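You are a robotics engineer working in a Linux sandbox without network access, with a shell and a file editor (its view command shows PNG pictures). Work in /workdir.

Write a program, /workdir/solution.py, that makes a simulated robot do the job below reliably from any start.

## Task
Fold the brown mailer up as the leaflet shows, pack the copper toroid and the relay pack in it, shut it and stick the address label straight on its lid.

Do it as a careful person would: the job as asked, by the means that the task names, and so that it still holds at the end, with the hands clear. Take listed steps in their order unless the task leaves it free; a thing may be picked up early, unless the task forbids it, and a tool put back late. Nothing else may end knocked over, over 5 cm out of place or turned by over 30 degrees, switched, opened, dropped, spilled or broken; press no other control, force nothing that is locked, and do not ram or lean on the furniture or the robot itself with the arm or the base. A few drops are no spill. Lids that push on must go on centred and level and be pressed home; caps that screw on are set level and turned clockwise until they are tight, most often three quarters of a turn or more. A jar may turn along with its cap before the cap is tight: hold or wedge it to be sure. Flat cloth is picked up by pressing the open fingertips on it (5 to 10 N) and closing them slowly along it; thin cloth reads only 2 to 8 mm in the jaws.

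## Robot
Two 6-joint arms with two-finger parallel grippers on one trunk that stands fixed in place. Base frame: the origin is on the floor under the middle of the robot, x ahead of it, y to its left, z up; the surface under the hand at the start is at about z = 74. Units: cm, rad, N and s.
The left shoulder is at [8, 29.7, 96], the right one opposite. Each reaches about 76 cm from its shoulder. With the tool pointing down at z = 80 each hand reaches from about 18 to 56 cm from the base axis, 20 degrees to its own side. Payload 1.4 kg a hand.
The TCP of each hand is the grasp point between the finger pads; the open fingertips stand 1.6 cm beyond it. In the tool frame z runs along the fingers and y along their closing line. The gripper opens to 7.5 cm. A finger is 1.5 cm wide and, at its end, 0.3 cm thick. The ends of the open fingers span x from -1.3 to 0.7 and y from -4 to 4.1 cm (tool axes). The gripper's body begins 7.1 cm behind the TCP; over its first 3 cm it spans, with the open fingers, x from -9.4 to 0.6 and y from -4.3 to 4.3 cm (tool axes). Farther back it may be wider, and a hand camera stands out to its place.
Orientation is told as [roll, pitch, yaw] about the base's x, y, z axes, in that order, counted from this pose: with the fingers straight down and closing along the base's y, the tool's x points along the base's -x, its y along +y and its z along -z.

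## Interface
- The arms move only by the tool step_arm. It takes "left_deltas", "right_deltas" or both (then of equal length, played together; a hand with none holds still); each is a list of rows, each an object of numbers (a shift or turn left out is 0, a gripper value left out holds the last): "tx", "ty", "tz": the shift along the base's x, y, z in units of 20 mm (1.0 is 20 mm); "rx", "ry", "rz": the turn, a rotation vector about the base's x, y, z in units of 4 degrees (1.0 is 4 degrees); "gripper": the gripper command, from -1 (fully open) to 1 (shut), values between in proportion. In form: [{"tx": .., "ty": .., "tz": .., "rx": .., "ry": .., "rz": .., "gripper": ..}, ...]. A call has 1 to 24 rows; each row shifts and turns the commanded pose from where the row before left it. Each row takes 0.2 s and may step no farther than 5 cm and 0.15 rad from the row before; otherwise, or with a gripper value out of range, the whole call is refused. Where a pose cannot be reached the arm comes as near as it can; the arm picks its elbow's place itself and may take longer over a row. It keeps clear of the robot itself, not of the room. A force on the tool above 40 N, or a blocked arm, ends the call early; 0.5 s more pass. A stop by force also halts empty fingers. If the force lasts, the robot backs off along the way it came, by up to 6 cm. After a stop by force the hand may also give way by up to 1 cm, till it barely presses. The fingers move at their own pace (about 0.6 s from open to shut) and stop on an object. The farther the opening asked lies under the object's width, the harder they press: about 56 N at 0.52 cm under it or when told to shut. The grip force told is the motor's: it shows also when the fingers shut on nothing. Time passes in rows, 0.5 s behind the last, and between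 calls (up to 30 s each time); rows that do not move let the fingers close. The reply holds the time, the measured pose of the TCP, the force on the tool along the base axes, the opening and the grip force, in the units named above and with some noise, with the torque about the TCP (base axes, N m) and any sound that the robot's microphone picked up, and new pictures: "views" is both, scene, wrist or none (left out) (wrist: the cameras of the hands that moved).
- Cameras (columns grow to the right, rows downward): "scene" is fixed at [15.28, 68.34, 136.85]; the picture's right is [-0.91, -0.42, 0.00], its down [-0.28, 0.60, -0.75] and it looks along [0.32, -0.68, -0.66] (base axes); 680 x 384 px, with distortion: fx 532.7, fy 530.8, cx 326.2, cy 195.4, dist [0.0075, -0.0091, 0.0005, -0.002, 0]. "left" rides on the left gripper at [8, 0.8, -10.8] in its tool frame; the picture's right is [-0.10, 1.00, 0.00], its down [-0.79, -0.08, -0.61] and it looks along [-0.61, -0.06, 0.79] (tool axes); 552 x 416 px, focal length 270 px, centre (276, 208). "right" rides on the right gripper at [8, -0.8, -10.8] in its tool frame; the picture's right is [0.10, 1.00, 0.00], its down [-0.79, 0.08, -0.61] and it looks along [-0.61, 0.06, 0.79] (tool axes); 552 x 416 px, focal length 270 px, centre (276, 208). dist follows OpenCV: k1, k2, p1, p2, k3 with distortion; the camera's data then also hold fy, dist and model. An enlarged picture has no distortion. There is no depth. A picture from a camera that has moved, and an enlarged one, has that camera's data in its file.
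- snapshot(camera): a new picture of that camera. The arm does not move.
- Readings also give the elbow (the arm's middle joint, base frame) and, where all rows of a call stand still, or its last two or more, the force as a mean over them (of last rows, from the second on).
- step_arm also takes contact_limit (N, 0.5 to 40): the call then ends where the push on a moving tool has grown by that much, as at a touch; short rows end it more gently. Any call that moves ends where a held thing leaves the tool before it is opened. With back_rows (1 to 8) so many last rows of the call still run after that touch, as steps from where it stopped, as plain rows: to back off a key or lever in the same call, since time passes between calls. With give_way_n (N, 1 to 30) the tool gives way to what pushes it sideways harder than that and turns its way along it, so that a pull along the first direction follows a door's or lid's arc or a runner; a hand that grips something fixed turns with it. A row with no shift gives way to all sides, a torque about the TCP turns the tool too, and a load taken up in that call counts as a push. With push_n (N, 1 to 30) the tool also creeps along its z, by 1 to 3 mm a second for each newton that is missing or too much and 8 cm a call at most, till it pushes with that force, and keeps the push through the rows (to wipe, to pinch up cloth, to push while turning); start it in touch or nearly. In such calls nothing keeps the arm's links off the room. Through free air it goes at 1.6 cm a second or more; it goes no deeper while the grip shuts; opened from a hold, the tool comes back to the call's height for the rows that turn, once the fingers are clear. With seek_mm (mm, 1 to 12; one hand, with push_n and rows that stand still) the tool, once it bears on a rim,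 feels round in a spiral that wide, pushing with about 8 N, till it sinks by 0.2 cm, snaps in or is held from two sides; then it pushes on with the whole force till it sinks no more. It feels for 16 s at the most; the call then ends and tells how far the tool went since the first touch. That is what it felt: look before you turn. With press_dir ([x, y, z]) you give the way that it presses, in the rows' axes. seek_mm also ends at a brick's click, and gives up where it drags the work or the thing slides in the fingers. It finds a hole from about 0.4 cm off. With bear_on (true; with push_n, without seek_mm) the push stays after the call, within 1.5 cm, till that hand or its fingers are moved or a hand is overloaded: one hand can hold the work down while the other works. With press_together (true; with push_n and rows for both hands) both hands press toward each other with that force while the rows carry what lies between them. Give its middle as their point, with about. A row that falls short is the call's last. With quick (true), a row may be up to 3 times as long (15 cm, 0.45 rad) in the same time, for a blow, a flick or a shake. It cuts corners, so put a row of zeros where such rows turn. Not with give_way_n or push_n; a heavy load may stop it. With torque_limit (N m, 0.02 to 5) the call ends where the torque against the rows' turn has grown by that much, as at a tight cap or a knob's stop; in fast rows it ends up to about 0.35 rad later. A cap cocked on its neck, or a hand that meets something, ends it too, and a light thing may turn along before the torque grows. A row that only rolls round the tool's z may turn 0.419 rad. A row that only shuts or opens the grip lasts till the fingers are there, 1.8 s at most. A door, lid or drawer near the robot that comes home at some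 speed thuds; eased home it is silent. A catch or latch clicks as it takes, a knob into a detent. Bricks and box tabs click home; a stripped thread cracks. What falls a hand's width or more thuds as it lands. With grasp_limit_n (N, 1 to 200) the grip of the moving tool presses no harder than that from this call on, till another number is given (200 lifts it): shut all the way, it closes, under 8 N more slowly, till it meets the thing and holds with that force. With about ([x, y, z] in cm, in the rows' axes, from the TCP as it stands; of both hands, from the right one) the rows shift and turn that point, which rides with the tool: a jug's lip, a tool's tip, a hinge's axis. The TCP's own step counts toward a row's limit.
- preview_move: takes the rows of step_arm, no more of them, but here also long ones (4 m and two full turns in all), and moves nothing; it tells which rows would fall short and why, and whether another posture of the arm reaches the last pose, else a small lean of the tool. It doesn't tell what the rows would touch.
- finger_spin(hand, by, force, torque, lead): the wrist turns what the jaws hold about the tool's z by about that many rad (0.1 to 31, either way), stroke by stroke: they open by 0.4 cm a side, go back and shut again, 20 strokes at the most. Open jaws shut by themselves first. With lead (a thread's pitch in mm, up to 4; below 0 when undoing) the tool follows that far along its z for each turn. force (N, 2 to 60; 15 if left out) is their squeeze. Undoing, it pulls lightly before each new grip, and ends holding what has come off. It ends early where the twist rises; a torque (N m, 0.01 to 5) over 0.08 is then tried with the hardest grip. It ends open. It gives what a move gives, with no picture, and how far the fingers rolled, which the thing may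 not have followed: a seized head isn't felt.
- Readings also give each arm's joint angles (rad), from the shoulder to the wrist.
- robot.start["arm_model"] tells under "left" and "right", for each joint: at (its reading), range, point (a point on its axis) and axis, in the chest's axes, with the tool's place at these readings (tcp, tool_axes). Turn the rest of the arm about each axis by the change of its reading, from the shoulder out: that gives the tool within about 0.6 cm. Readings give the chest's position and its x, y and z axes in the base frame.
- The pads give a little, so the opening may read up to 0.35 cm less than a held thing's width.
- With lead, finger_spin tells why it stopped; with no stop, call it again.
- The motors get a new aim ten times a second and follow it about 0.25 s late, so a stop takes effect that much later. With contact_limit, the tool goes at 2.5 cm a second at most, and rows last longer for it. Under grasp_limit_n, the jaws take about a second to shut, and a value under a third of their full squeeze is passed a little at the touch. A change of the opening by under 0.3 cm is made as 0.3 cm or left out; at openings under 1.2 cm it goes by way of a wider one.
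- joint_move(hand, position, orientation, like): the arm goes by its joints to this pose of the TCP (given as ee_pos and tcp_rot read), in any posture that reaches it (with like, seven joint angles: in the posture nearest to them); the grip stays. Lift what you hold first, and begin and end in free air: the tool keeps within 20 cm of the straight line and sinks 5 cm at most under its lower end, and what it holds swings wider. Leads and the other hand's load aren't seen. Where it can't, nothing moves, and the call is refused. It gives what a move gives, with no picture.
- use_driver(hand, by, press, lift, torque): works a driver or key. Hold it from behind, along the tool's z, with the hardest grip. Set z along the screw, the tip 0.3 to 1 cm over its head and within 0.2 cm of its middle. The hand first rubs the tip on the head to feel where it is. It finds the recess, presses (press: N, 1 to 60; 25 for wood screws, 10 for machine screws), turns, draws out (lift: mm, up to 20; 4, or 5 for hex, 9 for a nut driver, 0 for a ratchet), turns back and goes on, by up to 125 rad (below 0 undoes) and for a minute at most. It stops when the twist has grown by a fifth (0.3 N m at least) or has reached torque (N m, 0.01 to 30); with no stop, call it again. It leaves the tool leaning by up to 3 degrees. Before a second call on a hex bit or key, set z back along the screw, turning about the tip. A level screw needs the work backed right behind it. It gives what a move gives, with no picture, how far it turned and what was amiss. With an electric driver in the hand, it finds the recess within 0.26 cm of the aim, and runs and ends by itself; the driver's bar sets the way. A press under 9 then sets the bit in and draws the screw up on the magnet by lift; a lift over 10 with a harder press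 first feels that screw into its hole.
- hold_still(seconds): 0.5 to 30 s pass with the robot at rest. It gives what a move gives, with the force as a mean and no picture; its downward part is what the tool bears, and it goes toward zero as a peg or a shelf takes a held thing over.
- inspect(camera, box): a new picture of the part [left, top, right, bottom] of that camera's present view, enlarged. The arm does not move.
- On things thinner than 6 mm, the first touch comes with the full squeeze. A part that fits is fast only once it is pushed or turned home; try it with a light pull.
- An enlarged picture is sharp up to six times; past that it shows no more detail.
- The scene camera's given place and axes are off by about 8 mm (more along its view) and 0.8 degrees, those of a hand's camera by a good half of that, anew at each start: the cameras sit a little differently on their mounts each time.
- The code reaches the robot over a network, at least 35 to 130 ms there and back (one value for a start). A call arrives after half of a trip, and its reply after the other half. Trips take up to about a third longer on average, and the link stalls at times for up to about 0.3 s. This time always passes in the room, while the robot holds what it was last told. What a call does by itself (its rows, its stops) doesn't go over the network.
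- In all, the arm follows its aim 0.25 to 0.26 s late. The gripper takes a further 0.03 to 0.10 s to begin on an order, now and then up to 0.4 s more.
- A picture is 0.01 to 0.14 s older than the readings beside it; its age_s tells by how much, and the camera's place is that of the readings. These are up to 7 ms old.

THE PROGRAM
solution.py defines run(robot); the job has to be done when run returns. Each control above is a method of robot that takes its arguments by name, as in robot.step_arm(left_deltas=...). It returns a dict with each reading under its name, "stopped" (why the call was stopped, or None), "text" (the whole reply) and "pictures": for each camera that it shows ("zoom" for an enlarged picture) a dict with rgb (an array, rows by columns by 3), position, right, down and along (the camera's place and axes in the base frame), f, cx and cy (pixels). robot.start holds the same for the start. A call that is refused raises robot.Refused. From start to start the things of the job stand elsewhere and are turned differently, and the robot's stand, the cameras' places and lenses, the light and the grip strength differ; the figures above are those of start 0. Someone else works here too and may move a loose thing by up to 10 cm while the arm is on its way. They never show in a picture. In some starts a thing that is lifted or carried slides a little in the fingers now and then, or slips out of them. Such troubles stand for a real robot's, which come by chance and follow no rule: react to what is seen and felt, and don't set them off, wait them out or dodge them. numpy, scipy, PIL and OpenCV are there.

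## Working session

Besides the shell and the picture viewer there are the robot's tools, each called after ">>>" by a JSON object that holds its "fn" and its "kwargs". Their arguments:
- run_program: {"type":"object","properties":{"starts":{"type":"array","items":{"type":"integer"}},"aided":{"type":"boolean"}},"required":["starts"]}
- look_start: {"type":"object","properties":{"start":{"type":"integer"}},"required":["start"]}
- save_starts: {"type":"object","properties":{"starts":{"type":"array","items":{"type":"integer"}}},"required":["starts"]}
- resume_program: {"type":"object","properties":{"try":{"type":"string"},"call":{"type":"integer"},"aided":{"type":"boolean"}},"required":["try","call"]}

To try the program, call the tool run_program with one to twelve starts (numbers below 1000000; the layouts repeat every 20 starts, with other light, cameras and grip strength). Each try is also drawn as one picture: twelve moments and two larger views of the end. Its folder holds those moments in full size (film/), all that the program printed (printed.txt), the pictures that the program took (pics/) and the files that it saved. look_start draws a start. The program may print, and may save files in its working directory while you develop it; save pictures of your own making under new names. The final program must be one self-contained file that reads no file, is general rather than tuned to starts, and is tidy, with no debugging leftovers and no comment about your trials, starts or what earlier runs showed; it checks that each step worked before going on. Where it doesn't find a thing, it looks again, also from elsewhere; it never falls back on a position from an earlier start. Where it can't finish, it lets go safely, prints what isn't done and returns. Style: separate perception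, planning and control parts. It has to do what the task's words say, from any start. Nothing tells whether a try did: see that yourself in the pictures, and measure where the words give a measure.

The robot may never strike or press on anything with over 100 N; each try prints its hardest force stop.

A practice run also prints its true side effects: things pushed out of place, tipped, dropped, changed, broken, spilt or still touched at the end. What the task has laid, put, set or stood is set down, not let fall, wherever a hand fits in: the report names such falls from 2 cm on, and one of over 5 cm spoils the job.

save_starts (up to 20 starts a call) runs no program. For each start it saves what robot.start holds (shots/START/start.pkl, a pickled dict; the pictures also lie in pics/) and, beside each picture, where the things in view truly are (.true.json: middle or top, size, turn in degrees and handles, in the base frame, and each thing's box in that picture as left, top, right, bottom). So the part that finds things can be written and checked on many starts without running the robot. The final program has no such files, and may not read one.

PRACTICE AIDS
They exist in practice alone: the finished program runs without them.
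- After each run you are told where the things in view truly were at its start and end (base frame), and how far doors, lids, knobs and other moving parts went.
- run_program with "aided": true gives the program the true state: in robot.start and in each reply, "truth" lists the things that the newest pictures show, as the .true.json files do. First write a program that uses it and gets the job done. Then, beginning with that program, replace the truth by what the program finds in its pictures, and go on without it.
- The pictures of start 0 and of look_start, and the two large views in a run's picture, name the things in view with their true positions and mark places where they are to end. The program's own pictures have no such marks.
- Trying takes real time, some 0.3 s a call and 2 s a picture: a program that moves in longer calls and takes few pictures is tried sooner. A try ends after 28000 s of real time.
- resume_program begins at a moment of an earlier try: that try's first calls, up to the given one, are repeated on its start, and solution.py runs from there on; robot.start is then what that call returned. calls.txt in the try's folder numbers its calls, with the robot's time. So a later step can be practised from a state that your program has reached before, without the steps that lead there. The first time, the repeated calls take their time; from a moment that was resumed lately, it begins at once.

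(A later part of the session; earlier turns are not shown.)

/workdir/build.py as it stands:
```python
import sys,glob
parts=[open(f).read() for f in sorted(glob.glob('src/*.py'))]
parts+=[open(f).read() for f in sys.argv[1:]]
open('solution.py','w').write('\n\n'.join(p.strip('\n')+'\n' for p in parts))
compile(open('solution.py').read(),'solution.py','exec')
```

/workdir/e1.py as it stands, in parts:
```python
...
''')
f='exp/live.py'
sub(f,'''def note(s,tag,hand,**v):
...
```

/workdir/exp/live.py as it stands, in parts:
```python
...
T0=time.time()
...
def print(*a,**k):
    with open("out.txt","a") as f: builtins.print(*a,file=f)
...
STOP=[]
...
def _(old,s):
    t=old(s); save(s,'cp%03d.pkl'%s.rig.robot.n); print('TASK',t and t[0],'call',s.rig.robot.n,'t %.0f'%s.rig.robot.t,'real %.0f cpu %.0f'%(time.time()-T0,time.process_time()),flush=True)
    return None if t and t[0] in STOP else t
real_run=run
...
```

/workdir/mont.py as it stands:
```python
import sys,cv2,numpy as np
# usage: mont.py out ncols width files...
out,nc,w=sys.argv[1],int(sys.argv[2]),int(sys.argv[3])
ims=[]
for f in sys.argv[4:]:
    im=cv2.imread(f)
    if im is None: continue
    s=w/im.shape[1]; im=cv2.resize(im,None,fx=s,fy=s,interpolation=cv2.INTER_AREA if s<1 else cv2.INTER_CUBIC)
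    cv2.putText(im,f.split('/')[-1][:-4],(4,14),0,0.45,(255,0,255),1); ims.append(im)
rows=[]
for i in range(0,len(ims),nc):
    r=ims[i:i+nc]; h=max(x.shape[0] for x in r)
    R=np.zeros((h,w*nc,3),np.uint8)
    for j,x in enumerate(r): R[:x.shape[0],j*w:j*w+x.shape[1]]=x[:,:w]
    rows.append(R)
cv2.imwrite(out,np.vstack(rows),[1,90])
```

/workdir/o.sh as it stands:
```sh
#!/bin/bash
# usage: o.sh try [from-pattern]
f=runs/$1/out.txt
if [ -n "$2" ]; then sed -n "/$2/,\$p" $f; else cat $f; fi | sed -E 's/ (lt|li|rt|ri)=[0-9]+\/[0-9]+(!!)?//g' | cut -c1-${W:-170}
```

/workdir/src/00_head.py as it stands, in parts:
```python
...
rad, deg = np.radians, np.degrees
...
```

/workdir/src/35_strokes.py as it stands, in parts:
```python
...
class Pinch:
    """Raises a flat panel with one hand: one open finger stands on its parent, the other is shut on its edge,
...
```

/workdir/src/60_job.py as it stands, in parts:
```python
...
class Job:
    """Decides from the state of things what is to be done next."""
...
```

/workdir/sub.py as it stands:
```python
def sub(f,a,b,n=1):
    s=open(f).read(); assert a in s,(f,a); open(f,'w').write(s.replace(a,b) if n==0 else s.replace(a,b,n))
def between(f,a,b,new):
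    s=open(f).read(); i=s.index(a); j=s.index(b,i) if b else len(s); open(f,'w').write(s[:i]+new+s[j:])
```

```bash
cd /workdir; W=200 ./o.sh 127_start34 | cut -c1-200 | grep -v "^     at" | tail -70
```

```text
  look[557] box [ 38.5  -0.5 -94.4] err [-0.6  0.3  0.6]
     set down[564] l tip [3.9 1.2 1.1] w 4.46 f [-4.5, 3.7, 1.2]  
  contents ['relay pack', 'copper toroid'] [(array([-2.91,  1.55,  1.09]), 0), (array([3.81, 1.46, 1.1 ]), 0)]
  obs[572] box [ 38.3  -0.7 -95. ] err [-0.6  0.   0. ]
TASK right wing call 572 t 961 real 78 cpu 4
  look[574] box [ 38.3  -0.7 -95. ] err [-0.6  0.   0. ]
  look[576] box [ 38.6  -0.9 -94. ] err [-0.3 -0.2  1. ] tuck=-6/0!!
     gripped[578] r tip [11.5  4.7 10.9] w 0.21 f [-1.8, -2.1, 4.4]  
     pushed[581] r tip [ 3.7  2.6 10.9] w 0.21 f [-11.4, -7.0, -1.6]  
  obs[589] box [ 38.1  -0.2 -94.1] err [-0.6  0.  -0.1] rg=90/91
TASK left wing call 589 t 1021 real 157 cpu 6
  look[593] box [ 38.1  -0.2 -94.1] err [-0.6  0.  -0.1]
  look[597] box [ 38.5   0.3 -95.7] err [-0.3  0.3  0.3] lid=-4/0 tuck=-7/0!!
     gripped[599] l tip [-11.8   4.9  10.9] w 0.21 f [-4.2, 2.2, 4.5]  
     pushed[602] l tip [-3.5  2.6 11. ] w 0.21 f [-9.9, 6.5, -1.9]  
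  obs[610] box [ 38.4   0.1 -95.1] err [-0.7  0.  -0.1] lg=89/94!! rg=90/91
TASK tuck call 610 t 1086 real 236 cpu 8
  look[614] box [ 38.4   0.1 -95.1] err [-0.7  0.  -0.1] front=89/93 lg=89/94!!
  look[618] box [ 38.8   0.2 -94.4] err [-0.9  0.2  1.6] TILT 2 lg=89/94!!
     gripped[620] l tip [-5.8  4.9 16.2] w 0.23 f [3.2, 2.9, 2.4]  
     pushed[623] l tip [-5.5  9.8 13.6] w 0.21 f [-4.3, 2.6, 4.7]  
  obs[631] box [ 38.2  -0.7 -91.8] err [-0.6  0.1  0.2] tuck=58/61 lg=89/94 rg=90/91
TASK lid call 631 t 1145 real 316 cpu 11
  look[635] box [ 38.2  -0.7 -91.9] err [-0.6  0.1  0.1] tuck=58/61 lg=89/94
  look[639] box [ 38.5  -0.8 -91.9] err [-0.4  0.   0.1] tuck=58/61 lg=89/94
     wedged[640] l tip [-0.3  1.3 12.2] w 4.50 f [11.2, -3.5, 3.0]  
   [641] stopped in row 3 (left hand): the held thing left the tool; the commanded pose is now the measured one
     kept[645] l tip [-0.5  0.1 11.2] w 4.48 f [-1.4, -0.8, -0.5] lag [0.  0.3 0.1] more [-0.3  2.1  0.3] 
     kept[649] l tip [-0.6 -0.4 10.9] w 4.46 f [-1.6, 0.8, 7.2] lag [ 0.   0.2 -0.2] more [-0.3  2.7 -0.8] 
     kept[652] l tip [-0.5 -0.7  9.8] w 4.29 f [3.1, -1.2, -0.3] lag [-0.  -0.   0.2] more [-0.1  2.5  0.1] 
     kept[653] l tip [-0.5 -1.   9.5] w 4.28 f [5.5, -3.3, 2.3] lag [ 0.  -0.2 -0.1] more [-0.1  2.3 -0. ] 
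     leaned[653] l tip [-0.5 -1.   9.5] w 4.28 f [5.5, -3.3, 2.3]  
     kept[655] l tip [-0.4 -1.6  8.6] w 4.03 f [7.3, -4.2, 0.8] lag [-0.1  0.2  0.1] more [-0.1  0.2  0.1] 
     kept[656] l tip [-0.5 -1.9  8. ] w 4.03 f [6.2, -3.6, 0.5] lag [-0.1  0.1 -0. ] more [-0.2  0.3  0.1] 
   [657] stopped in row 2 (left hand): the held thing left the tool; the commanded pose is now the measured one
     kept[658] l tip [-0.5 -1.9  7.6] w 3.69 f [-2.5, 0.8, 8.2] lag [-0.1 -0.  -0.1] more [-0.3  0.3 -0.1] 
     kept[659] l tip [-0.5 -2.2  6.9] w 3.70 f [1.0, -0.2, 8.5] lag [-0.1  0.  -0. ] more [-0.4  0.4 -0.1] 
     led[659] l tip [-0.5 -2.2  6.9] w 3.70 f [1.0, -0.2, 8.5]  
     pressed[660] l tip [-1.1 -4.4  5.7] w 6.37 f [0.8, 0.6, 16.0]  lid=91 tuck=88 front=89 lg=89 back=91
  obs[668] box [ 38.2  -0.4 -92.5] err [-0.6  0.1  0.5] front=89/90 lid=91/95 lg=89/90 rg=90/90
TASK label call 668 t 1221 real 390 cpu 14
  label right [  57.25  -28.99   81.6  -108.66] [57.9, -29.0, 81.6] -109.0 0
  label right [  57.02  -29.11   81.78 -108.66] [57.9, -29.0, 81.6] -109.0 0
     label[674] r tip [23.3 13.9 11.8] w 2.60 f [-0.2, 1.0, 2.9] label [  57.   -29.1   81.8 -108.7] 
     pinched[682] r tip [27.2 18.4  8.1] w 0.02 f [-0.1, 1.7, 4.0]  
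     loosened[683] r tip [29.2 18.4  8.2] w 0.02 f [6.0, 0.8, -6.0] lag 1.0 
     loosened[684] r tip [24.9 19.4  8.4] w 0.02 f [-5.9, -4.8, 3.8] lag 0.5 
     loosened[685] r tip [28.7 17.8  8.2] w 0.02 f [6.0, 3.6, -5.2] lag 0.7 
     lifted[686] r tip [25.9 13.8 12.3] w 0.02 f [7.0, 1.5, -4.9]  
  look[689] box [ 38.2  -0.4 -92.5] err [-0.6  0.1  0.5] lid=91/95 tuck=88/80!!
  label left [ 38.43  -0.93  82.03 -96.3 ] [38.8, -0.7, 82.4] -96.0 5
     hovering[691] r tip [ 0.4 -1.8  8.7] w 0.02 f [0.1, 0.4, 3.1] off [ 0.1  0.3 -0.7 -4.1] lid=91 front=89 tuck=88 lg=89 back=91 rg=90
     laid[700] r tip [ 0.5 -1.8  6.4] w 0.02 f [-3.3, -8.2, 3.4]  lid=91 tuck=88 front=89 back=91 lg=89 rg=90
     left[706] r tip [ 1.3 -6.9 10.4] w 1.04 f [0.1, -0.8, -2.7]  lid=91 back=91 lg=89 tuck=88 front=89 rg=90
  look[711] box [ 38.3  -0.3 -92.6] err [-0.6  0.   0.4] lid=91/95 tuck=88/80!!
  label left [ 38.63  -0.72  79.79 -91.69] [39.1, -0.7, 79.7] -92.0 3
  obs[716] box [ 38.3  -0.3 -92.7] err [-0.6  0.   0.3] front=89/90 lid=91/95 lg=89/90 rg=90/90
CRASH                   ~^^^^^^^^^^^^^^
  File "solution.py", line 3254, in _
    t=old(s); save(s,'cp%03d.pkl'%s.rig.robot.n); print('TASK',t and t[0],'call',s.rig.robot.n,'t %.0f'%s.rig.robot.t,'real %.0f cpu %.0f'%(time.time()-T0,time.process_time()),flush=True)
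              ~~~~^^^^^^^^^^^^^^^^^^^^^^^^^^^^^^
  File "solution.py", line 3240, in save
    pickle.dump(dict(n=rig.robot.n,start={k:v for k,v in rig.robot.start.items()},mean=job.belief.mean,cov=job.belief.cov,reply={k:v for k,v in rig.reply.items() if k!='pictures'},
    ~~~~~~~~~~~^^^^^^^^^^^^^^^^^^^^^^^^^^^^^^^^^^^^^^^^^^^^^^^^^^^^^^^^^^^^^^^^^^^^^^^^^^^^^^^^^^^^^^^^^^^^^^^^^^^^^^^^^^^^^^^^^^^^^^^^^^^^^^^^^^^^^^^^^^^^^^^^^^^^^^^^^^^^^^^^^^^^^
      arms={h:{k:v for k,v in a.__dict__.items() if k not in('belief','kinematics')} for h,a in rig.arms.items()},table=w.table.__dict__,places={i.name:f for i,f in w.places.items()},label=w.label,loc
      ^^^^^^^^^^^^^^^^^^^^^^^^^^^^^^^^^^^^^^^^^^^^^^^^^^^^^^^^^^^^^^^^^^^^^^^^^^^^^^^^^^^^^^^^^^^^^^^^^^^^^^^^^^^^^^^^^^^^^^^^^^^^^^^^^^^^^^^^^^^^^^^^^^^^^^^^^^^^^^^^^^^^^^^^^^^^^^^^^^^^^^^^^^^^^^^^^^
      job={k:v for k,v in job.__dict__.items() if k not in('rig','belief','room','watcher','bench','handling')}),open(name,'wb'))
      ^^^^^^^^^^^^^^^^^^^^^^^^^^^^^^^^^^^^^^^^^^^^^^^^^^^^^^^^^^^^^^^^^^^^^^^^^^^^^^^^^^^^^^^^^^^^^^^^^^^^^^^^^^^^^^^^^^^^^^^^^^^
_pickle.PicklingError: Can't pickle <class '<run_path>.Peel'>: import of module '<run_path>' failed
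```

```bash
cd /workdir; ls runs/127_start34 | grep -E "^s(69|7)"; cd runs/127_start34; python3 ../../mont.py ../../v/a.jpg 3 500 s690_label_left.jpg s699_laid_left.jpg s700_laid.jpg s705_left_left.jpg s712_label_left.jpg s716_obs_scene.jpg
```

```text
s691_label_left.jpg
s692_hovering.jpg
s700_laid_left.jpg
s700_laid_right.jpg
s701_laid.jpg
s706_left_left.jpg
s706_left_right.jpg
s707_left.jpg
s711_look_left.jpg
s712_label_left.jpg
s716_obs_left.jpg
s716_obs_right.jpg
s716_obs_scene.jpg[ WARN:0@0.018] global loadsave.cpp:275 findDecoder imread_('s690_label_left.jpg'): can't open/read file: check file path/integrity
[ WARN:0@0.018] global loadsave.cpp:275 findDecoder imread_('s699_laid_left.jpg'): can't open/read file: check file path/integrity
[ WARN:0@0.018] global loadsave.cpp:275 findDecoder imread_('s700_laid.jpg'): can't open/read file: check file path/integrity
[ WARN:0@0.018] global loadsave.cpp:275 findDecoder imread_('s705_left_left.jpg'): can't open/read file: check file path/integrity
```

View /workdir/v/a.jpg

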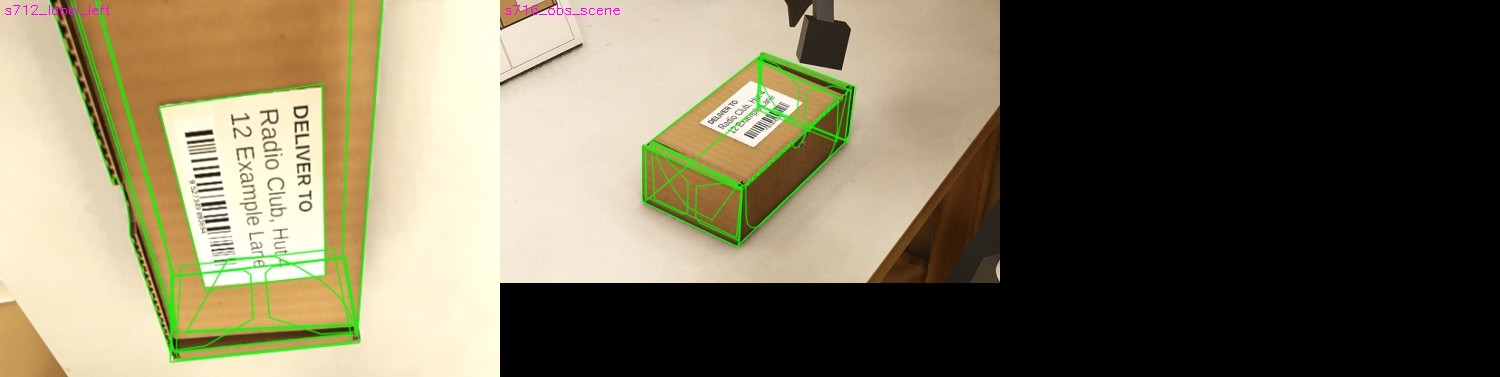

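View /workdir/runs/127_start34/film.png

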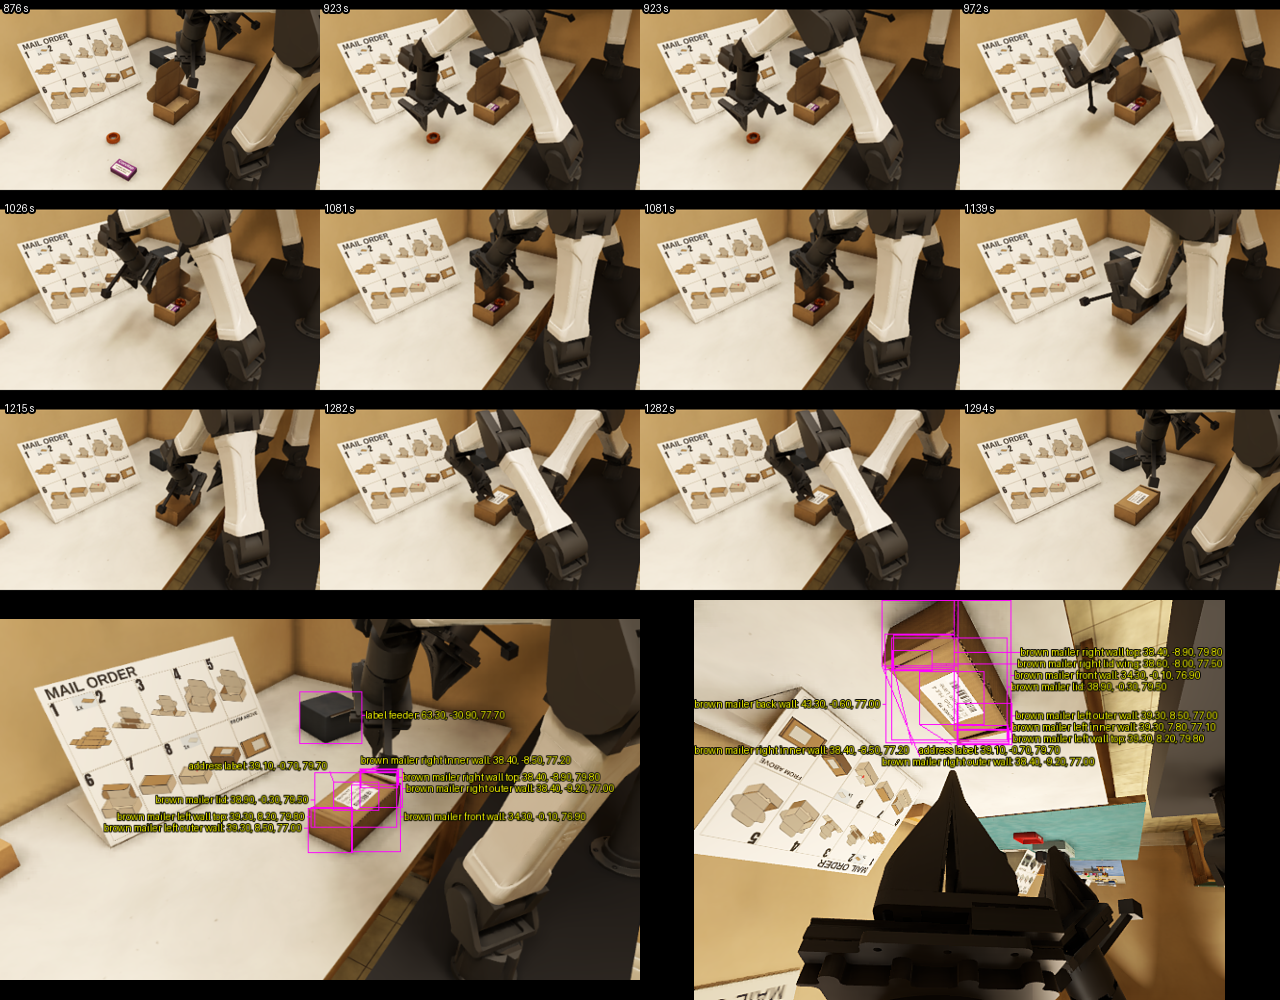

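```bash
cd /workdir; cat src/35_strokes.py
```

```text
# ---------------------------------------------------------------- planning: strokes, in the mailer's frame

OPEN = 7.5
CREASE_MOMENT = 0.7  # N cm, for each cm of crease
PRESS = 20.0  # N: with which a hand holds the blank down
FACE_SLOPE = rad(8)  # of the fingers' outer faces


class Step:
    """One row's aim for one hand: the tool's pose, the opening, and a force to push with at a point of the tool."""

    def __init__(self, target, width=None, force=None, at=(0, 0, TIP)):
        self.target, self.width, self.force, self.at = target, width, force, at

    def within(self, frame):
        return Step(frame @ self.target, self.width, None if self.force is None else frame[:3, :3] @ self.force, self.at)


def raised(tool, height):
    return pose(height * Z) @ tool


class Edge:
    """A spot on the outer edge of a panel that lies on the table, and the arc on which it rises."""

    def __init__(self, name, spot):
        _, point, self.axis, _ = PANELS[name]
        self.name, self.out = name, np.cross(Z, self.axis)
        self.moment = CREASE_MOMENT * np.ptp(PANELS[name][3] @ self.axis)
        self.length = (vec(*spot, 0) - point) @ self.out
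        self.hinge = vec(*spot, CARD / 2) - self.length * self.out

    def direction(self, angle):
        return self.out * math.cos(angle) + Z * math.sin(angle)


class Pinch:
    """Raises a flat panel with one hand: one open finger stands on its parent, the other is shut on its edge,
    and the hand rolls over the standing finger."""

    PRESS, PACE = 23.0, rad(7)
    TILTS = (-0.7, -0.7, -1.6, 0.2)  # degrees by which the standing finger is the lower one, from try to try

    def __init__(self, edge, hand, side, slant, roll):
        self.edge, self.hand, self.roll = edge, hand, rad(roll)
        upright = aimed(Z + side * math.tan(rad(slant)), side)
        outer, self.middle = np.sign(upright[:, 1] @ edge.out) * Y, vec(0.45 * np.sign(slant), 0, TIP)
        self.catching, self.standing = self.middle + 3.73 * outer, self.middle - 3.8 * outer
        self.axes = rot(-edge.axis * (CARD + 0.03) / OPEN) @ upright
        self.stroke = [Step(raised(self.start(0), 2.5))] + self.rolling(self.start(0), np.linspace(0, self.roll, 3), self.PRESS)

    def start(self, angle, tilt=0.0):
        """The tool's pose with both fingertips down, for a panel that stands at this angle."""
        spot = self.edge.hinge * [1, 1, 0] + self.edge.out * (self.edge.length * math.cos(angle) + 0.3)
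        level = placed(self.axes, spot, self.catching)
        return turn_about(apply(level, self.middle), self.edge.axis * tilt) @ level

    def rolling(self, start, rolls, press):
        return [Step(turn_about(apply(start, self.standing), self.edge.axis * roll) @ start, 0, -Z * press, self.standing)
                for roll in rolls]

    def fits(self, room, frame, card):
        return room.allows(self.hand, [step.within(frame) for step in self.stroke], card)


class Press:
    """Holds the mailer down with the shut fingertips."""

    def __init__(self, axes, point, force=PRESS, width=0.0, touched=()):
        lowest = tip_corner(axes, -Z) * [1, abs(axes[2, 1]) > 0.05, 1]
        self.tool, self.force, self.width, self.touched = placed(axes, point, lowest), -Z * force, width, touched
        self.approach = raised(self.tool, 2)

    def taking(self):
        return [Step(raised(self.tool, 1))] + touch_down(self.tool, -self.force[2])

    def loosening(self):
        return []

    def leaving(self):
        return [Step(self.tool, force=-Z * press) for press in (5, 0)] + [Step(raised(self.tool, z)) for z in (0.5, 1.5, 3)]


def presses(hand, points, frame, height=CARD, force=PRESS, touched=()):
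    """Ways for one hand to press on one of these points, the more upright ones first."""
    side = frame[:3, :3].T @ Y * -SIDES[hand]
    near = frame[:3, :3].T @ -X
    leans = [(15, 15), (25, 0), (25, 25), (5, 30), (25, -15), (38, 0), (35, 25), (15, 40), (38, -20), (48, 0), (45, 30),
             (54, 0), (54, 25)]
    axes = [aimed(Z + side * math.tan(rad(out)) + near * math.tan(rad(back)),
                  near * math.cos(rad(turn)) + side * math.sin(rad(turn))) for out, back in leans for turn in (45, 0, 90)]
    return [Press(a, vec(*point, height), force, 0.0, touched) for point in points for a in axes]


class Grip:
    """Holds the mailer by the faces of a panel."""

    width = 5.0

    def __init__(self, tool, touched, first, force=5, reach_in=5.0):
        """`first` is the pose in which the panel is taken."""
        self.tool, self.touched, self.first, self.force, self.reach_in = tool, touched, first, -Z * force, reach_in
        self.approach = self.first @ pose(-reach_in * Z)

    def taking(self):
        return ([Step(blend(self.approach, self.first, share)) for share in (0.2, 0.5, 0.76, 1, 1)]
                + [Step(self.first, 0)] * 4 + self.setting())

    def setting(self):
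        return [Step(blend(self.first, self.tool, share), force=self.force) for share in np.linspace(0.2, 1, 5)]

    def loosening(self):
        return [Step(self.tool, 0, self.force * 0.3)] + [Step(self.tool, self.width)] * 2

    def leaving(self):
        return [Step(self.tool @ pose(-Z * self.reach_in * k)) for k in (0.2, 0.6, 1)]


class FrontGrip(Grip):
    """Holds the mailer by its front wall, and sets that wall upright."""

    def __init__(self, hand, angles, along, slant, height=2.8, width=5.0):
        side, self.width, self.wall = SIDES[hand] * X, width, angles["front"]
        flat = placed(aimed(-Y + side * math.tan(rad(slant)), side), vec(0, -HALF_WIDTH - height, CARD / 2) + along * side, (0, 0, TIP))
        upright, first = (panel_poses({"front": wall})["front"] @ flat for wall in (rad(89), self.wall))
        super().__init__(upright, ("front",), first, 9)

    def lifting(self, tilts):
        """Steps that tilt the mailer about its back edge by so many degrees."""
        return [Step(tilted(rad(tilt)) @ self.tool) for tilt in tilts]


def front_grips(hand, angles):
    return [FrontGrip(hand, angles, along, slant) for slant in (28, 38) for along in (4.4, 3.2)]


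class Fold:
    """Folds a raised panel right over with the flat of the shut fingers while the other hand holds the blank."""

    DEPTH = 1.4

    def __init__(self, edge, hand, side, slant, lean, anchors):
        """The fingers slant to one side, and lean outward, by so many degrees."""
        self.edge, self.hand, self.anchors, self.hold = edge, hand, anchors, None
        self.axes = aimed(Z + edge.out * math.tan(rad(lean)) + side * math.tan(rad(slant)), side)
        self.face = rad(90 - lean) + FACE_SLOPE
        self.corner = tip_corner(self.axes, -edge.out - Z)
        self.stroke = [Step(self.tool(a, self.DEPTH, beyond)) for a, beyond in zip(rad([25, 65, 110, 178]), (1, 0, 0, 0))]

    def tool(self, angle, depth=0.0, beyond=0.0):
        """The tool's pose with the panel's edge lying on the finger, `depth` above its tip."""
        edge = self.edge
        tip = (edge.hinge + edge.length * edge.direction(angle) - depth * edge.direction(max(angle, self.face))
               - CARD / 2 * edge.direction(angle + math.pi / 2))
        return placed(self.axes, tip + beyond * edge.out, self.corner)

    def fits(self, room, frame, card):
        """Whether both hands have room with the mailer in this frame; chooses the holding hand's pose."""
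        if not room.allows(self.hand, [step.within(frame) for step in self.stroke], card):
            return False
        holder, name = OTHER[self.hand], self.edge.name
        swept = [{name: angle} for angle in rad([45, 70, 90, 110, 135, 160])]
        self.hold = choose_hold(room, holder, frame, presses(holder, self.anchors, frame), self.stroke, swept)
        return self.hold is not None


class Carry:
    """Slides the mailer by a grip on its front wall."""

    def __init__(self, hand, grip, start, goal):
        self.hand, self.grip, self.start, self.goal = hand, grip, start, goal

    def fits(self, room, angles):
        for share in (0, 0.5, 1):
            frame = blend(self.start, self.goal, share)
            stroke = [Step(frame @ tool, self.grip.width) for tool in (self.grip.approach, self.grip.first)]
            if not room.allows(self.hand, stroke, standing_card(frame, [angles], self.grip.touched)):
                return False
        return True


def plan_carry(room, start, goal, angles):
    for hand in HANDS:
        for grip in front_grips(hand, angles) + [FrontGrip(hand, angles, 2.4, 17)]:
            if Carry(hand, grip, start, goal).fits(room, angles):
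                return Carry(hand, grip, start, goal)
    raise Trouble("no room to slide the mailer")


class Together:
    """Strokes of several kinds that must all have room; of each kind the first that has is chosen."""

    def __init__(self, *kinds):
        self.kinds, self.chosen = kinds, []

    def fits(self, room, frame, card):
        found = (next((way for way in ways if way.fits(room, frame, card)), None) for ways in self.kinds)
        self.chosen = list(itertools.takewhile(bool, found))
        return len(self.chosen) == len(self.kinds)


def pinches(name, hands=HANDS):
    """The ways to raise the flat front wall, or the flat back wall by an ear, the preferred ones first."""
    along, out = (3.5, -10.2) if name == "front" else (9.9, 9.87)
    return [Pinch(Edge(name, (along * SIDES[hand], out)), hand, SIDES[hand] * X, slant, roll)
            for roll in (33, 26) for slant in (0, 8, 15) for hand in hands]


def front_folds():
    """The ways to fold the raised front wall over."""
    return [Fold(Edge("front", (5.5 * s, -10.2)), hand, s * X, slant, lean, [(-2 * s, 2.6), (-4 * s, 2.6)])
            for lean in (0, -10) for slant in (12, 22, 30) for hand, s in SIDES.items()]


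def touch_down(tool, press, at=(0, 0, TIP)):
    """Steps that bring the fingertips down on a spot and press."""
    return [Step(raised(tool, z)) for z in (0.5, 0.15)] + [Step(tool, force=-Z * press * k, at=at) for k in (0.3, 0.65, 1, 1)]
```

```bash
cd /workdir; python3 - <<'EOF'
from sub import *
sub('exp/live.py',"'watcher','bench','handling')}","'watcher','bench','handling','peel')}")
sub('exp/live.py',"    return None if t and t[0] in STOP else t","    return None if t and (t[0] in STOP or time.time()-T0>CAP[0]) else t")
sub('exp/live.py',"STOP=[]","STOP=[]; CAP=[2400]")
EOF
cat > exp/p2.py <<'EOF'
START=int(os.getcwd().split('start')[-1])
if START%2: Pinch.PACE=rad(4.5)
PEEK|={'pressed','left','rolled','pinched','curled'}
Job.MOST_TRIES=4
EOF
cat > su.py <<'EOF'
import sys,glob,re
for d in sorted(glob.glob('runs/%s_start*'%sys.argv[1]),key=lambda d:int(d.split('start')[1])):
    if len(sys.argv)>2 and d.split('start')[1] not in sys.argv[2:]: continue
    out=[]; task=None; last=''
    KEY={'front':'front','back':'back','uprighting':'back','right back ear':'rbe','left back ear':'lbe','right front ear':'rfe','left front ear':'lfe','right wing':'rg','left wing':'lg','tuck':'tuck','lid':'lid'}
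    for l in open(d+'/out.txt'):
        if l.startswith('TASK'):
            m=re.match(r'TASK (.*) call (\d+) t (\d+) real (\d+) cpu (\d+)',l); task=m[1]; last='t%s real%s cpu%s'%m.groups()[2:]
            out.append('| %s@%s'%(KEY.get(task,task.split()[0][:6] if 'roll' not in task else task[0]+'roll'),m[2]))
        elif l.startswith('  move'): out.append('mv')
        elif l.startswith('  obs') and task in KEY:
            m=re.search(r' %s=(-?\d+)(/-?\d+)?(!!)?'%KEY[task],l)
            if m: out.append(m[1]+((m[2]) if m[3] else ''))
        elif 'stopped in' in l and 'left the tool' not in l: out.append('<%s>'%l.strip()[:75])
        elif not l.startswith(' ') and l.strip(): out.append('<<%s>>'%l.strip().split(': ',1)[-1][:60])
    print('==',d.split('start')[1],last,' '.join(out))
EOF
python3 build.py exp/live.py exp/p2.py; python3 su.py 127
```

```text
== 34 t1221 real390 cpu14 | relay@514 | copper@542 | rg@572 90 | lg@589 89/94 | tuck@610 58 | lid@631 91 | label@668 <<CRASH                   ~^^^^^^^^^^^^^^>> <<Can't pickle <class '<run_path>.Peel'>: import of module '<r>>
```

>>> {"fn": "run_program", "kwargs": {"starts": [40,41,43,44,45,46,47,48,49,51,52,53], "aided": true}}

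```text
start 40: the program ran to its end; ended at 681 s after 405 calls; force stops 0; side effects: none; picture: runs/128_start40/film.png
truly, at the start (base frame, cm): brown mailer middle [30.8, 9.6, 74.1], turned -117.0 degrees; copper toroid middle [30.2, 29.4, 74.8], turned 84.0 degrees; brown mailer inside top [31.2, 9.4, 74.3], turned -117.0 degrees; relay pack middle [48.2, 26.7, 74.8], turned -68.0 degrees; address label middle [40.0, -22.6, 81.6], turned -54.0 degrees; brown mailer left front ear middle [29.0, 22.1, 74.1], turned to -0.0 degrees (shut 90.0, open 0.0); brown mailer left inner wall middle [38.8, 25.5, 74.1], turned to -0.0 degrees (shut 90.0, open 0.0); brown mailer left wall top middle [37.4, 22.8, 74.1], turned to -0.0 degrees (shut 90.0, open 0.0); brown mailer left outer wall middle [36.0, 20.0, 74.1], turned to -0.0 degrees (shut 90.0, open 0.0); brown mailer right outer wall middle [25.6, -0.8, 74.1], turned to -0.0 degrees (shut 90.0, open 0.0); brown mailer right wall top middle [24.2, -3.7, 74.1], turned to -0.0 degrees (shut 90.0, open 0.0); brown mailer right inner wall middle [22.8, -6.4, 74.1], turned to -0.0 degrees (shut 90.0, open 0.0); brown mailer right back ear middle [32.5, -3.0, 74.1], turned to 0.0 degrees (shut 90.0, open 0.0); brown mailer right front ear middle [19.7, 3.4, 74.1], turned to -0.0 degrees (shut 90.0, open 0.0); brown mailer right lid wing middle [39.4, -5.6, 74.1], turned to 0.0 degrees (shut 90.0, open 0.0); brown mailer left back ear middle [41.9, 15.7, 74.1], turned to 0.0 degrees (shut 90.0, open 0.0)
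truly, at the end (base frame, cm): brown mailer middle [31.5, 12.2, 74.1], turned -120.0 degrees; copper toroid middle [29.0, 40.4, 74.8], turned 56.0 degrees; brown mailer inside top [31.8, 12.0, 74.3], turned -120.0 degrees; relay pack middle [38.1, 43.4, 74.8], turned 2.0 degrees; address label middle [40.0, -22.6, 81.6], turned -54.0 degrees; brown mailer left inner wall middle [40.3, 27.7, 74.2], turned to -0.0 degrees (shut 90.0, open 0.0); label feeder middle [44.6, -19.2, 77.7], turned -54.0 degrees; brown mailer left wall top middle [38.8, 25.1, 74.2], turned to -0.0 degrees (shut 90.0, open 0.0); brown mailer left front ear middle [30.4, 24.8, 74.2], turned to 0.3 degrees (shut 90.0, open 0.0); brown mailer left outer wall middle [37.2, 22.3, 74.2], turned to 0.5 degrees (shut 90.0, open 0.0); brown mailer left back ear middle [42.9, 17.8, 74.2], turned to 0.3 degrees (shut 90.0, open 0.0); brown mailer front wall middle [25.1, 15.8, 74.2], turned to 0.2 degrees (shut 90.0, open 0.0); brown mailer left lid wing middle [48.9, 13.5, 74.2], turned to 0.1 degrees (shut 90.0, open 0.0); brown mailer back wall middle [37.9, 8.6, 74.1], turned to -0.0 degrees (shut 90.0, open 0.0); brown mailer right lid wing middle [39.4, -3.4, 74.2], turned to 0.2 degrees (shut 90.0, open 0.0); brown mailer lid middle [44.2, 5.0, 74.2], turned to 0.0 degrees (shut 90.0, open 0.0)
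truly, parts that move: brown mailer left front ear turns from 90 (shut) to 0 (open) degrees: -0 at the start, -0 to 0.4 on the way, 0.3 at the end; brown mailer left inner wall turns from 90 (shut) to 0 (open) degrees: -0 at the start, -0 to -0 on the way, -0 at the end; brown mailer left wall top turns from 90 (shut) to 0 (open) degrees: -0 at the start, -0 to -0 on the way, -0 at the end; brown mailer left outer wall turns from 90 (shut) to 0 (open) degrees: -0 at the start, -0 to 0.6 on the way, 0.5 at the end; brown mailer right outer wall turns from 90 (shut) to 0 (open) degrees: -0 at the start, -0 to 0.3 on the way, 0.3 at the end; brown mailer right wall top turns from 90 (shut) to 0 (open) degrees: -0 at the start, -0 to -0 on the way, -0 at the end; brown mailer right inner wall turns from 90 (shut) to 0 (open) degrees: -0 at the start, -0 to -0 on the way, -0 at the end; brown mailer right back ear turns from 90 (shut) to 0 (open) degrees: 0 at the start, 0 to 0.3 on the way, 0.3 at the end

start 41: the program ran to its end; ended at 188 s after 109 calls; force stops 0; side effects: none; picture: runs/128_start41/film.png
truly, at the start (base frame, cm): brown mailer middle [36.0, -9.8, 74.1], turned 124.0 degrees; copper toroid middle [37.2, 8.5, 74.8], turned -155.0 degrees; brown mailer inside top [35.7, -10.0, 74.3], turned 124.0 degrees; relay pack middle [46.8, 29.0, 74.8], turned 97.0 degrees; address label middle [36.9, -48.6, 81.6], turned -89.0 degrees; brown mailer left back ear middle [36.0, -22.5, 74.1], turned to 0.0 degrees (shut 90.0, open 0.0); brown mailer left outer wall middle [42.6, -19.4, 74.1], turned to -0.0 degrees (shut 90.0, open 0.0); brown mailer left lid wing middle [29.5, -26.0, 74.1], turned to 0.0 degrees (shut 90.0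, open 0.0); brown mailer left wall top middle [44.4, -22.0, 74.1], turned to -0.0 degrees (shut 90.0, open 0.0); brown mailer left inner wall middle [46.1, -24.5, 74.1], turned to -0.0 degrees (shut 90.0, open 0.0); brown mailer back wall middle [30.0, -13.9, 74.1], turned to -0.0 degrees (shut 90.0, open 0.0); brown mailer lid middle [24.0, -18.0, 74.1], turned to -0.0 degrees (shut 90.0, open 0.0); brown mailer left front ear middle [47.9, -14.3, 74.1], turned to -0.0 degrees (shut 90.0, open 0.0); brown mailer tuck flap middle [18.4, -21.8, 74.1], turned to -0.0 degrees (shut 90.0, open 0.0); brown mailer front wall middle [42.1, -5.7, 74.1], turned to 0.0 degrees (shut 90.0, open 0.0); brown mailer right back ear middle [24.2, -5.2, 74.1], turned to 0.0 degrees (shut 90.0, open 0.0)
truly, at the end (base frame, cm): brown mailer middle [42.4, 4.6, 74.2], turned 143.0 degrees; brown mailer inside top [42.1, 4.3, 74.3], turned 143.0 degrees; relay pack middle [46.8, 29.0, 74.8], turned 97.0 degrees; address label middle [36.9, -48.6, 81.6], turned -89.0 degrees; brown mailer right front ear middle [38.3, 16.6, 74.2], turned to 0.7 degrees (shut 90.0, open 0.0); brown mailer right inner wall middle [28.1, 15.3, 74.2], turned to -0.2 degrees (shut 90.0, open 0.0); label feeder middle [42.6, -48.4, 77.7], turned -89.0 degrees; brown mailer right wall top middle [30.5, 13.5, 74.2], turned to -0.2 degrees (shut 90.0, open 0.0); brown mailer right outer wall middle [33.1, 11.6, 74.2], turned to 0.2 degrees (shut 90.0, open 0.0); brown mailer left lid wing middle [41.4, -12.8, 74.2], turned to 0.3 degrees (shut 90.0, open 0.0); brown mailer tuck flap middle [29.5, -12.5, 74.2], turned to 0.0 degrees (shut 90.0, open 0.0); brown mailer front wall middle [46.8, 10.5, 74.2],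 turned to 0.5 degrees (shut 90.0, open 0.0); brown mailer lid middle [33.6, -7.0, 74.2], turned to 0.1 degrees (shut 90.0, open 0.0); brown mailer left back ear middle [46.4, -7.4, 74.2], turned to 0.8 degrees (shut 90.0, open 0.0); brown mailer right back ear middle [29.7, 5.2, 74.2], turned to 0.3 degrees (shut 90.0, open 0.0); brown mailer back wall middle [37.9, -1.3, 74.1], turned to -0.0 degrees (shut 90.0, open 0.0)
truly, parts that move: brown mailer left back ear turns from 90 (shut) to 0 (open) degrees: 0 at the start, 0 to 0.8 on the way, 0.8 at the end; brown mailer left outer wall turns from 90 (shut) to 0 (open) degrees: -0 at the start, -0 to 0.5 on the way, 0.1 at the end; brown mailer left lid wing turns from 90 (shut) to 0 (open) degrees: 0 at the start, 0 to 0.3 on the way, 0.3 at the end; brown mailer left wall top turns from 90 (shut) to 0 (open) degrees: -0 at the start, -0 to 0.1 on the way, 0.1 at the end; brown mailer left inner wall turns from 90 (shut) to 0 (open) degrees: -0 at the start, -0 to -0 on the way, -0 at the end; brown mailer back wall turns from 90 (shut) to 0 (open) degrees: -0 at the start, -0 to 0.2 on the way, -0 at the end; brown mailer lid turns from 90 (shut) to 0 (open) degrees: -0 at the start, -0 to 0.1 on the way, 0.1 at the end; brown mailer left front ear turns from 90 (shut) to 0 (open) degrees: -0 at the start, -0 to 0.3 on the way, 0.3 at the end

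start 43: the program ran to its end; ended at 1045 s after 640 calls; force stops 1, the hardest at 40 N; side effects: none; picture: runs/128_start43/film.png
truly, at the start (base frame, cm): brown mailer middle [33.1, -7.2, 74.1], turned -93.0 degrees; copper toroid middle [49.9, 7.8, 74.8], turned 71.0 degrees; brown mailer inside top [33.5, -7.2, 74.3], turned -93.0 degrees; relay pack middle [60.4, 19.8, 74.8], turned -178.0 degrees; address label middle [42.9, -42.1, 81.6], turned -123.0 degrees; brown mailer right wall top middle [32.4, -22.0, 74.1], turned to -0.0 degrees (shut 90.0, open 0.0); brown mailer right inner wall middle [32.2, -25.0, 74.1], turned to 0.0 degrees (shut 90.0, open 0.0); brown mailer right outer wall middle [32.5, -18.9, 74.1], turned to -0.0 degrees (shut 90.0, open 0.0); brown mailer right front ear middle [25.4, -17.3, 74.1], turned to -0.0 degrees (shut 90.0, open 0.0); brown mailer right back ear middle [39.8, -18.0, 74.1], turned to 0.0 degrees (shut 90.0, open 0.0); brown mailer right lid wing middle [47.1, -17.7, 74.1], turned to 0.0 degrees (shut 90.0, open 0.0); brown mailer front wall middle [25.8, -6.8, 74.1], turned to -0.0 degrees (shut 90.0, open 0.0); brown mailer back wall middle [40.5, -7.6, 74.1], turned to -0.0 degrees (shut 90.0, open 0.0); brown mailer lid middle [47.7, -8.0, 74.1], turned to -0.0 degrees (shut 90.0, open 0.0); label feeder middle [47.6, -45.3, 77.7], turned -123.0 degrees; brown mailer left front ear middle [26.5, 3.6, 74.1], turned to -0.0 degrees (shut 90.0, open 0.0)
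truly, at the end (base frame, cm): brown mailer middle [36.8, -13.0, 74.1], turned -93.0 degrees; copper toroid middle [35.7, 34.2, 74.8], turned 102.0 degrees; brown mailer inside top [37.2, -13.0, 74.3], turned -93.0 degrees; relay pack middle [38.0, -10.3, 75.1], turned 88.0 degrees; address label middle [42.9, -42.1, 81.6], turned -123.0 degrees; brown mailer right lid wing middle [41.0, -22.9, 84.1], turned to 0.0 degrees (shut 90.0, open 0.0); brown mailer right wall top middle [36.4, -21.5, 79.8], turned to 78.1 degrees (shut 90.0, open 0.0); brown mailer right outer wall middle [36.4, -21.8, 77.0], turned to 89.6 degrees (shut 90.0, open 0.0); brown mailer tuck flap middle [41.7, -13.2, 91.0], turned to -1.2 degrees (shut 90.0, open 0.0); brown mailer right inner wall middle [36.4, -21.1, 77.2], turned to 101.0 degrees (shut 90.0, open 0.0); brown mailer right back ear middle [39.0, -21.6, 76.8], turned to 89.4 degrees (shut 90.0, open 0.0); brown mailer lid middle [41.5, -13.2, 84.1], turned to -0.7 degrees (shut 90.0, open 0.0); brown mailer front wall middle [32.3, -12.7, 76.9], turned to 90.0 degrees (shut 90.0, open 0.0); label feeder middle [47.6, -45.3, 77.7], turned -123.0 degrees; brown mailer back wall middle [41.4, -13.2, 77.0], turned to 89.7 degrees (shut 90.0, open 0.0); brown mailer left lid wing middle [41.9, -3.5, 84.1], turned to 1.3 degrees (shut 90.0, open 0.0)
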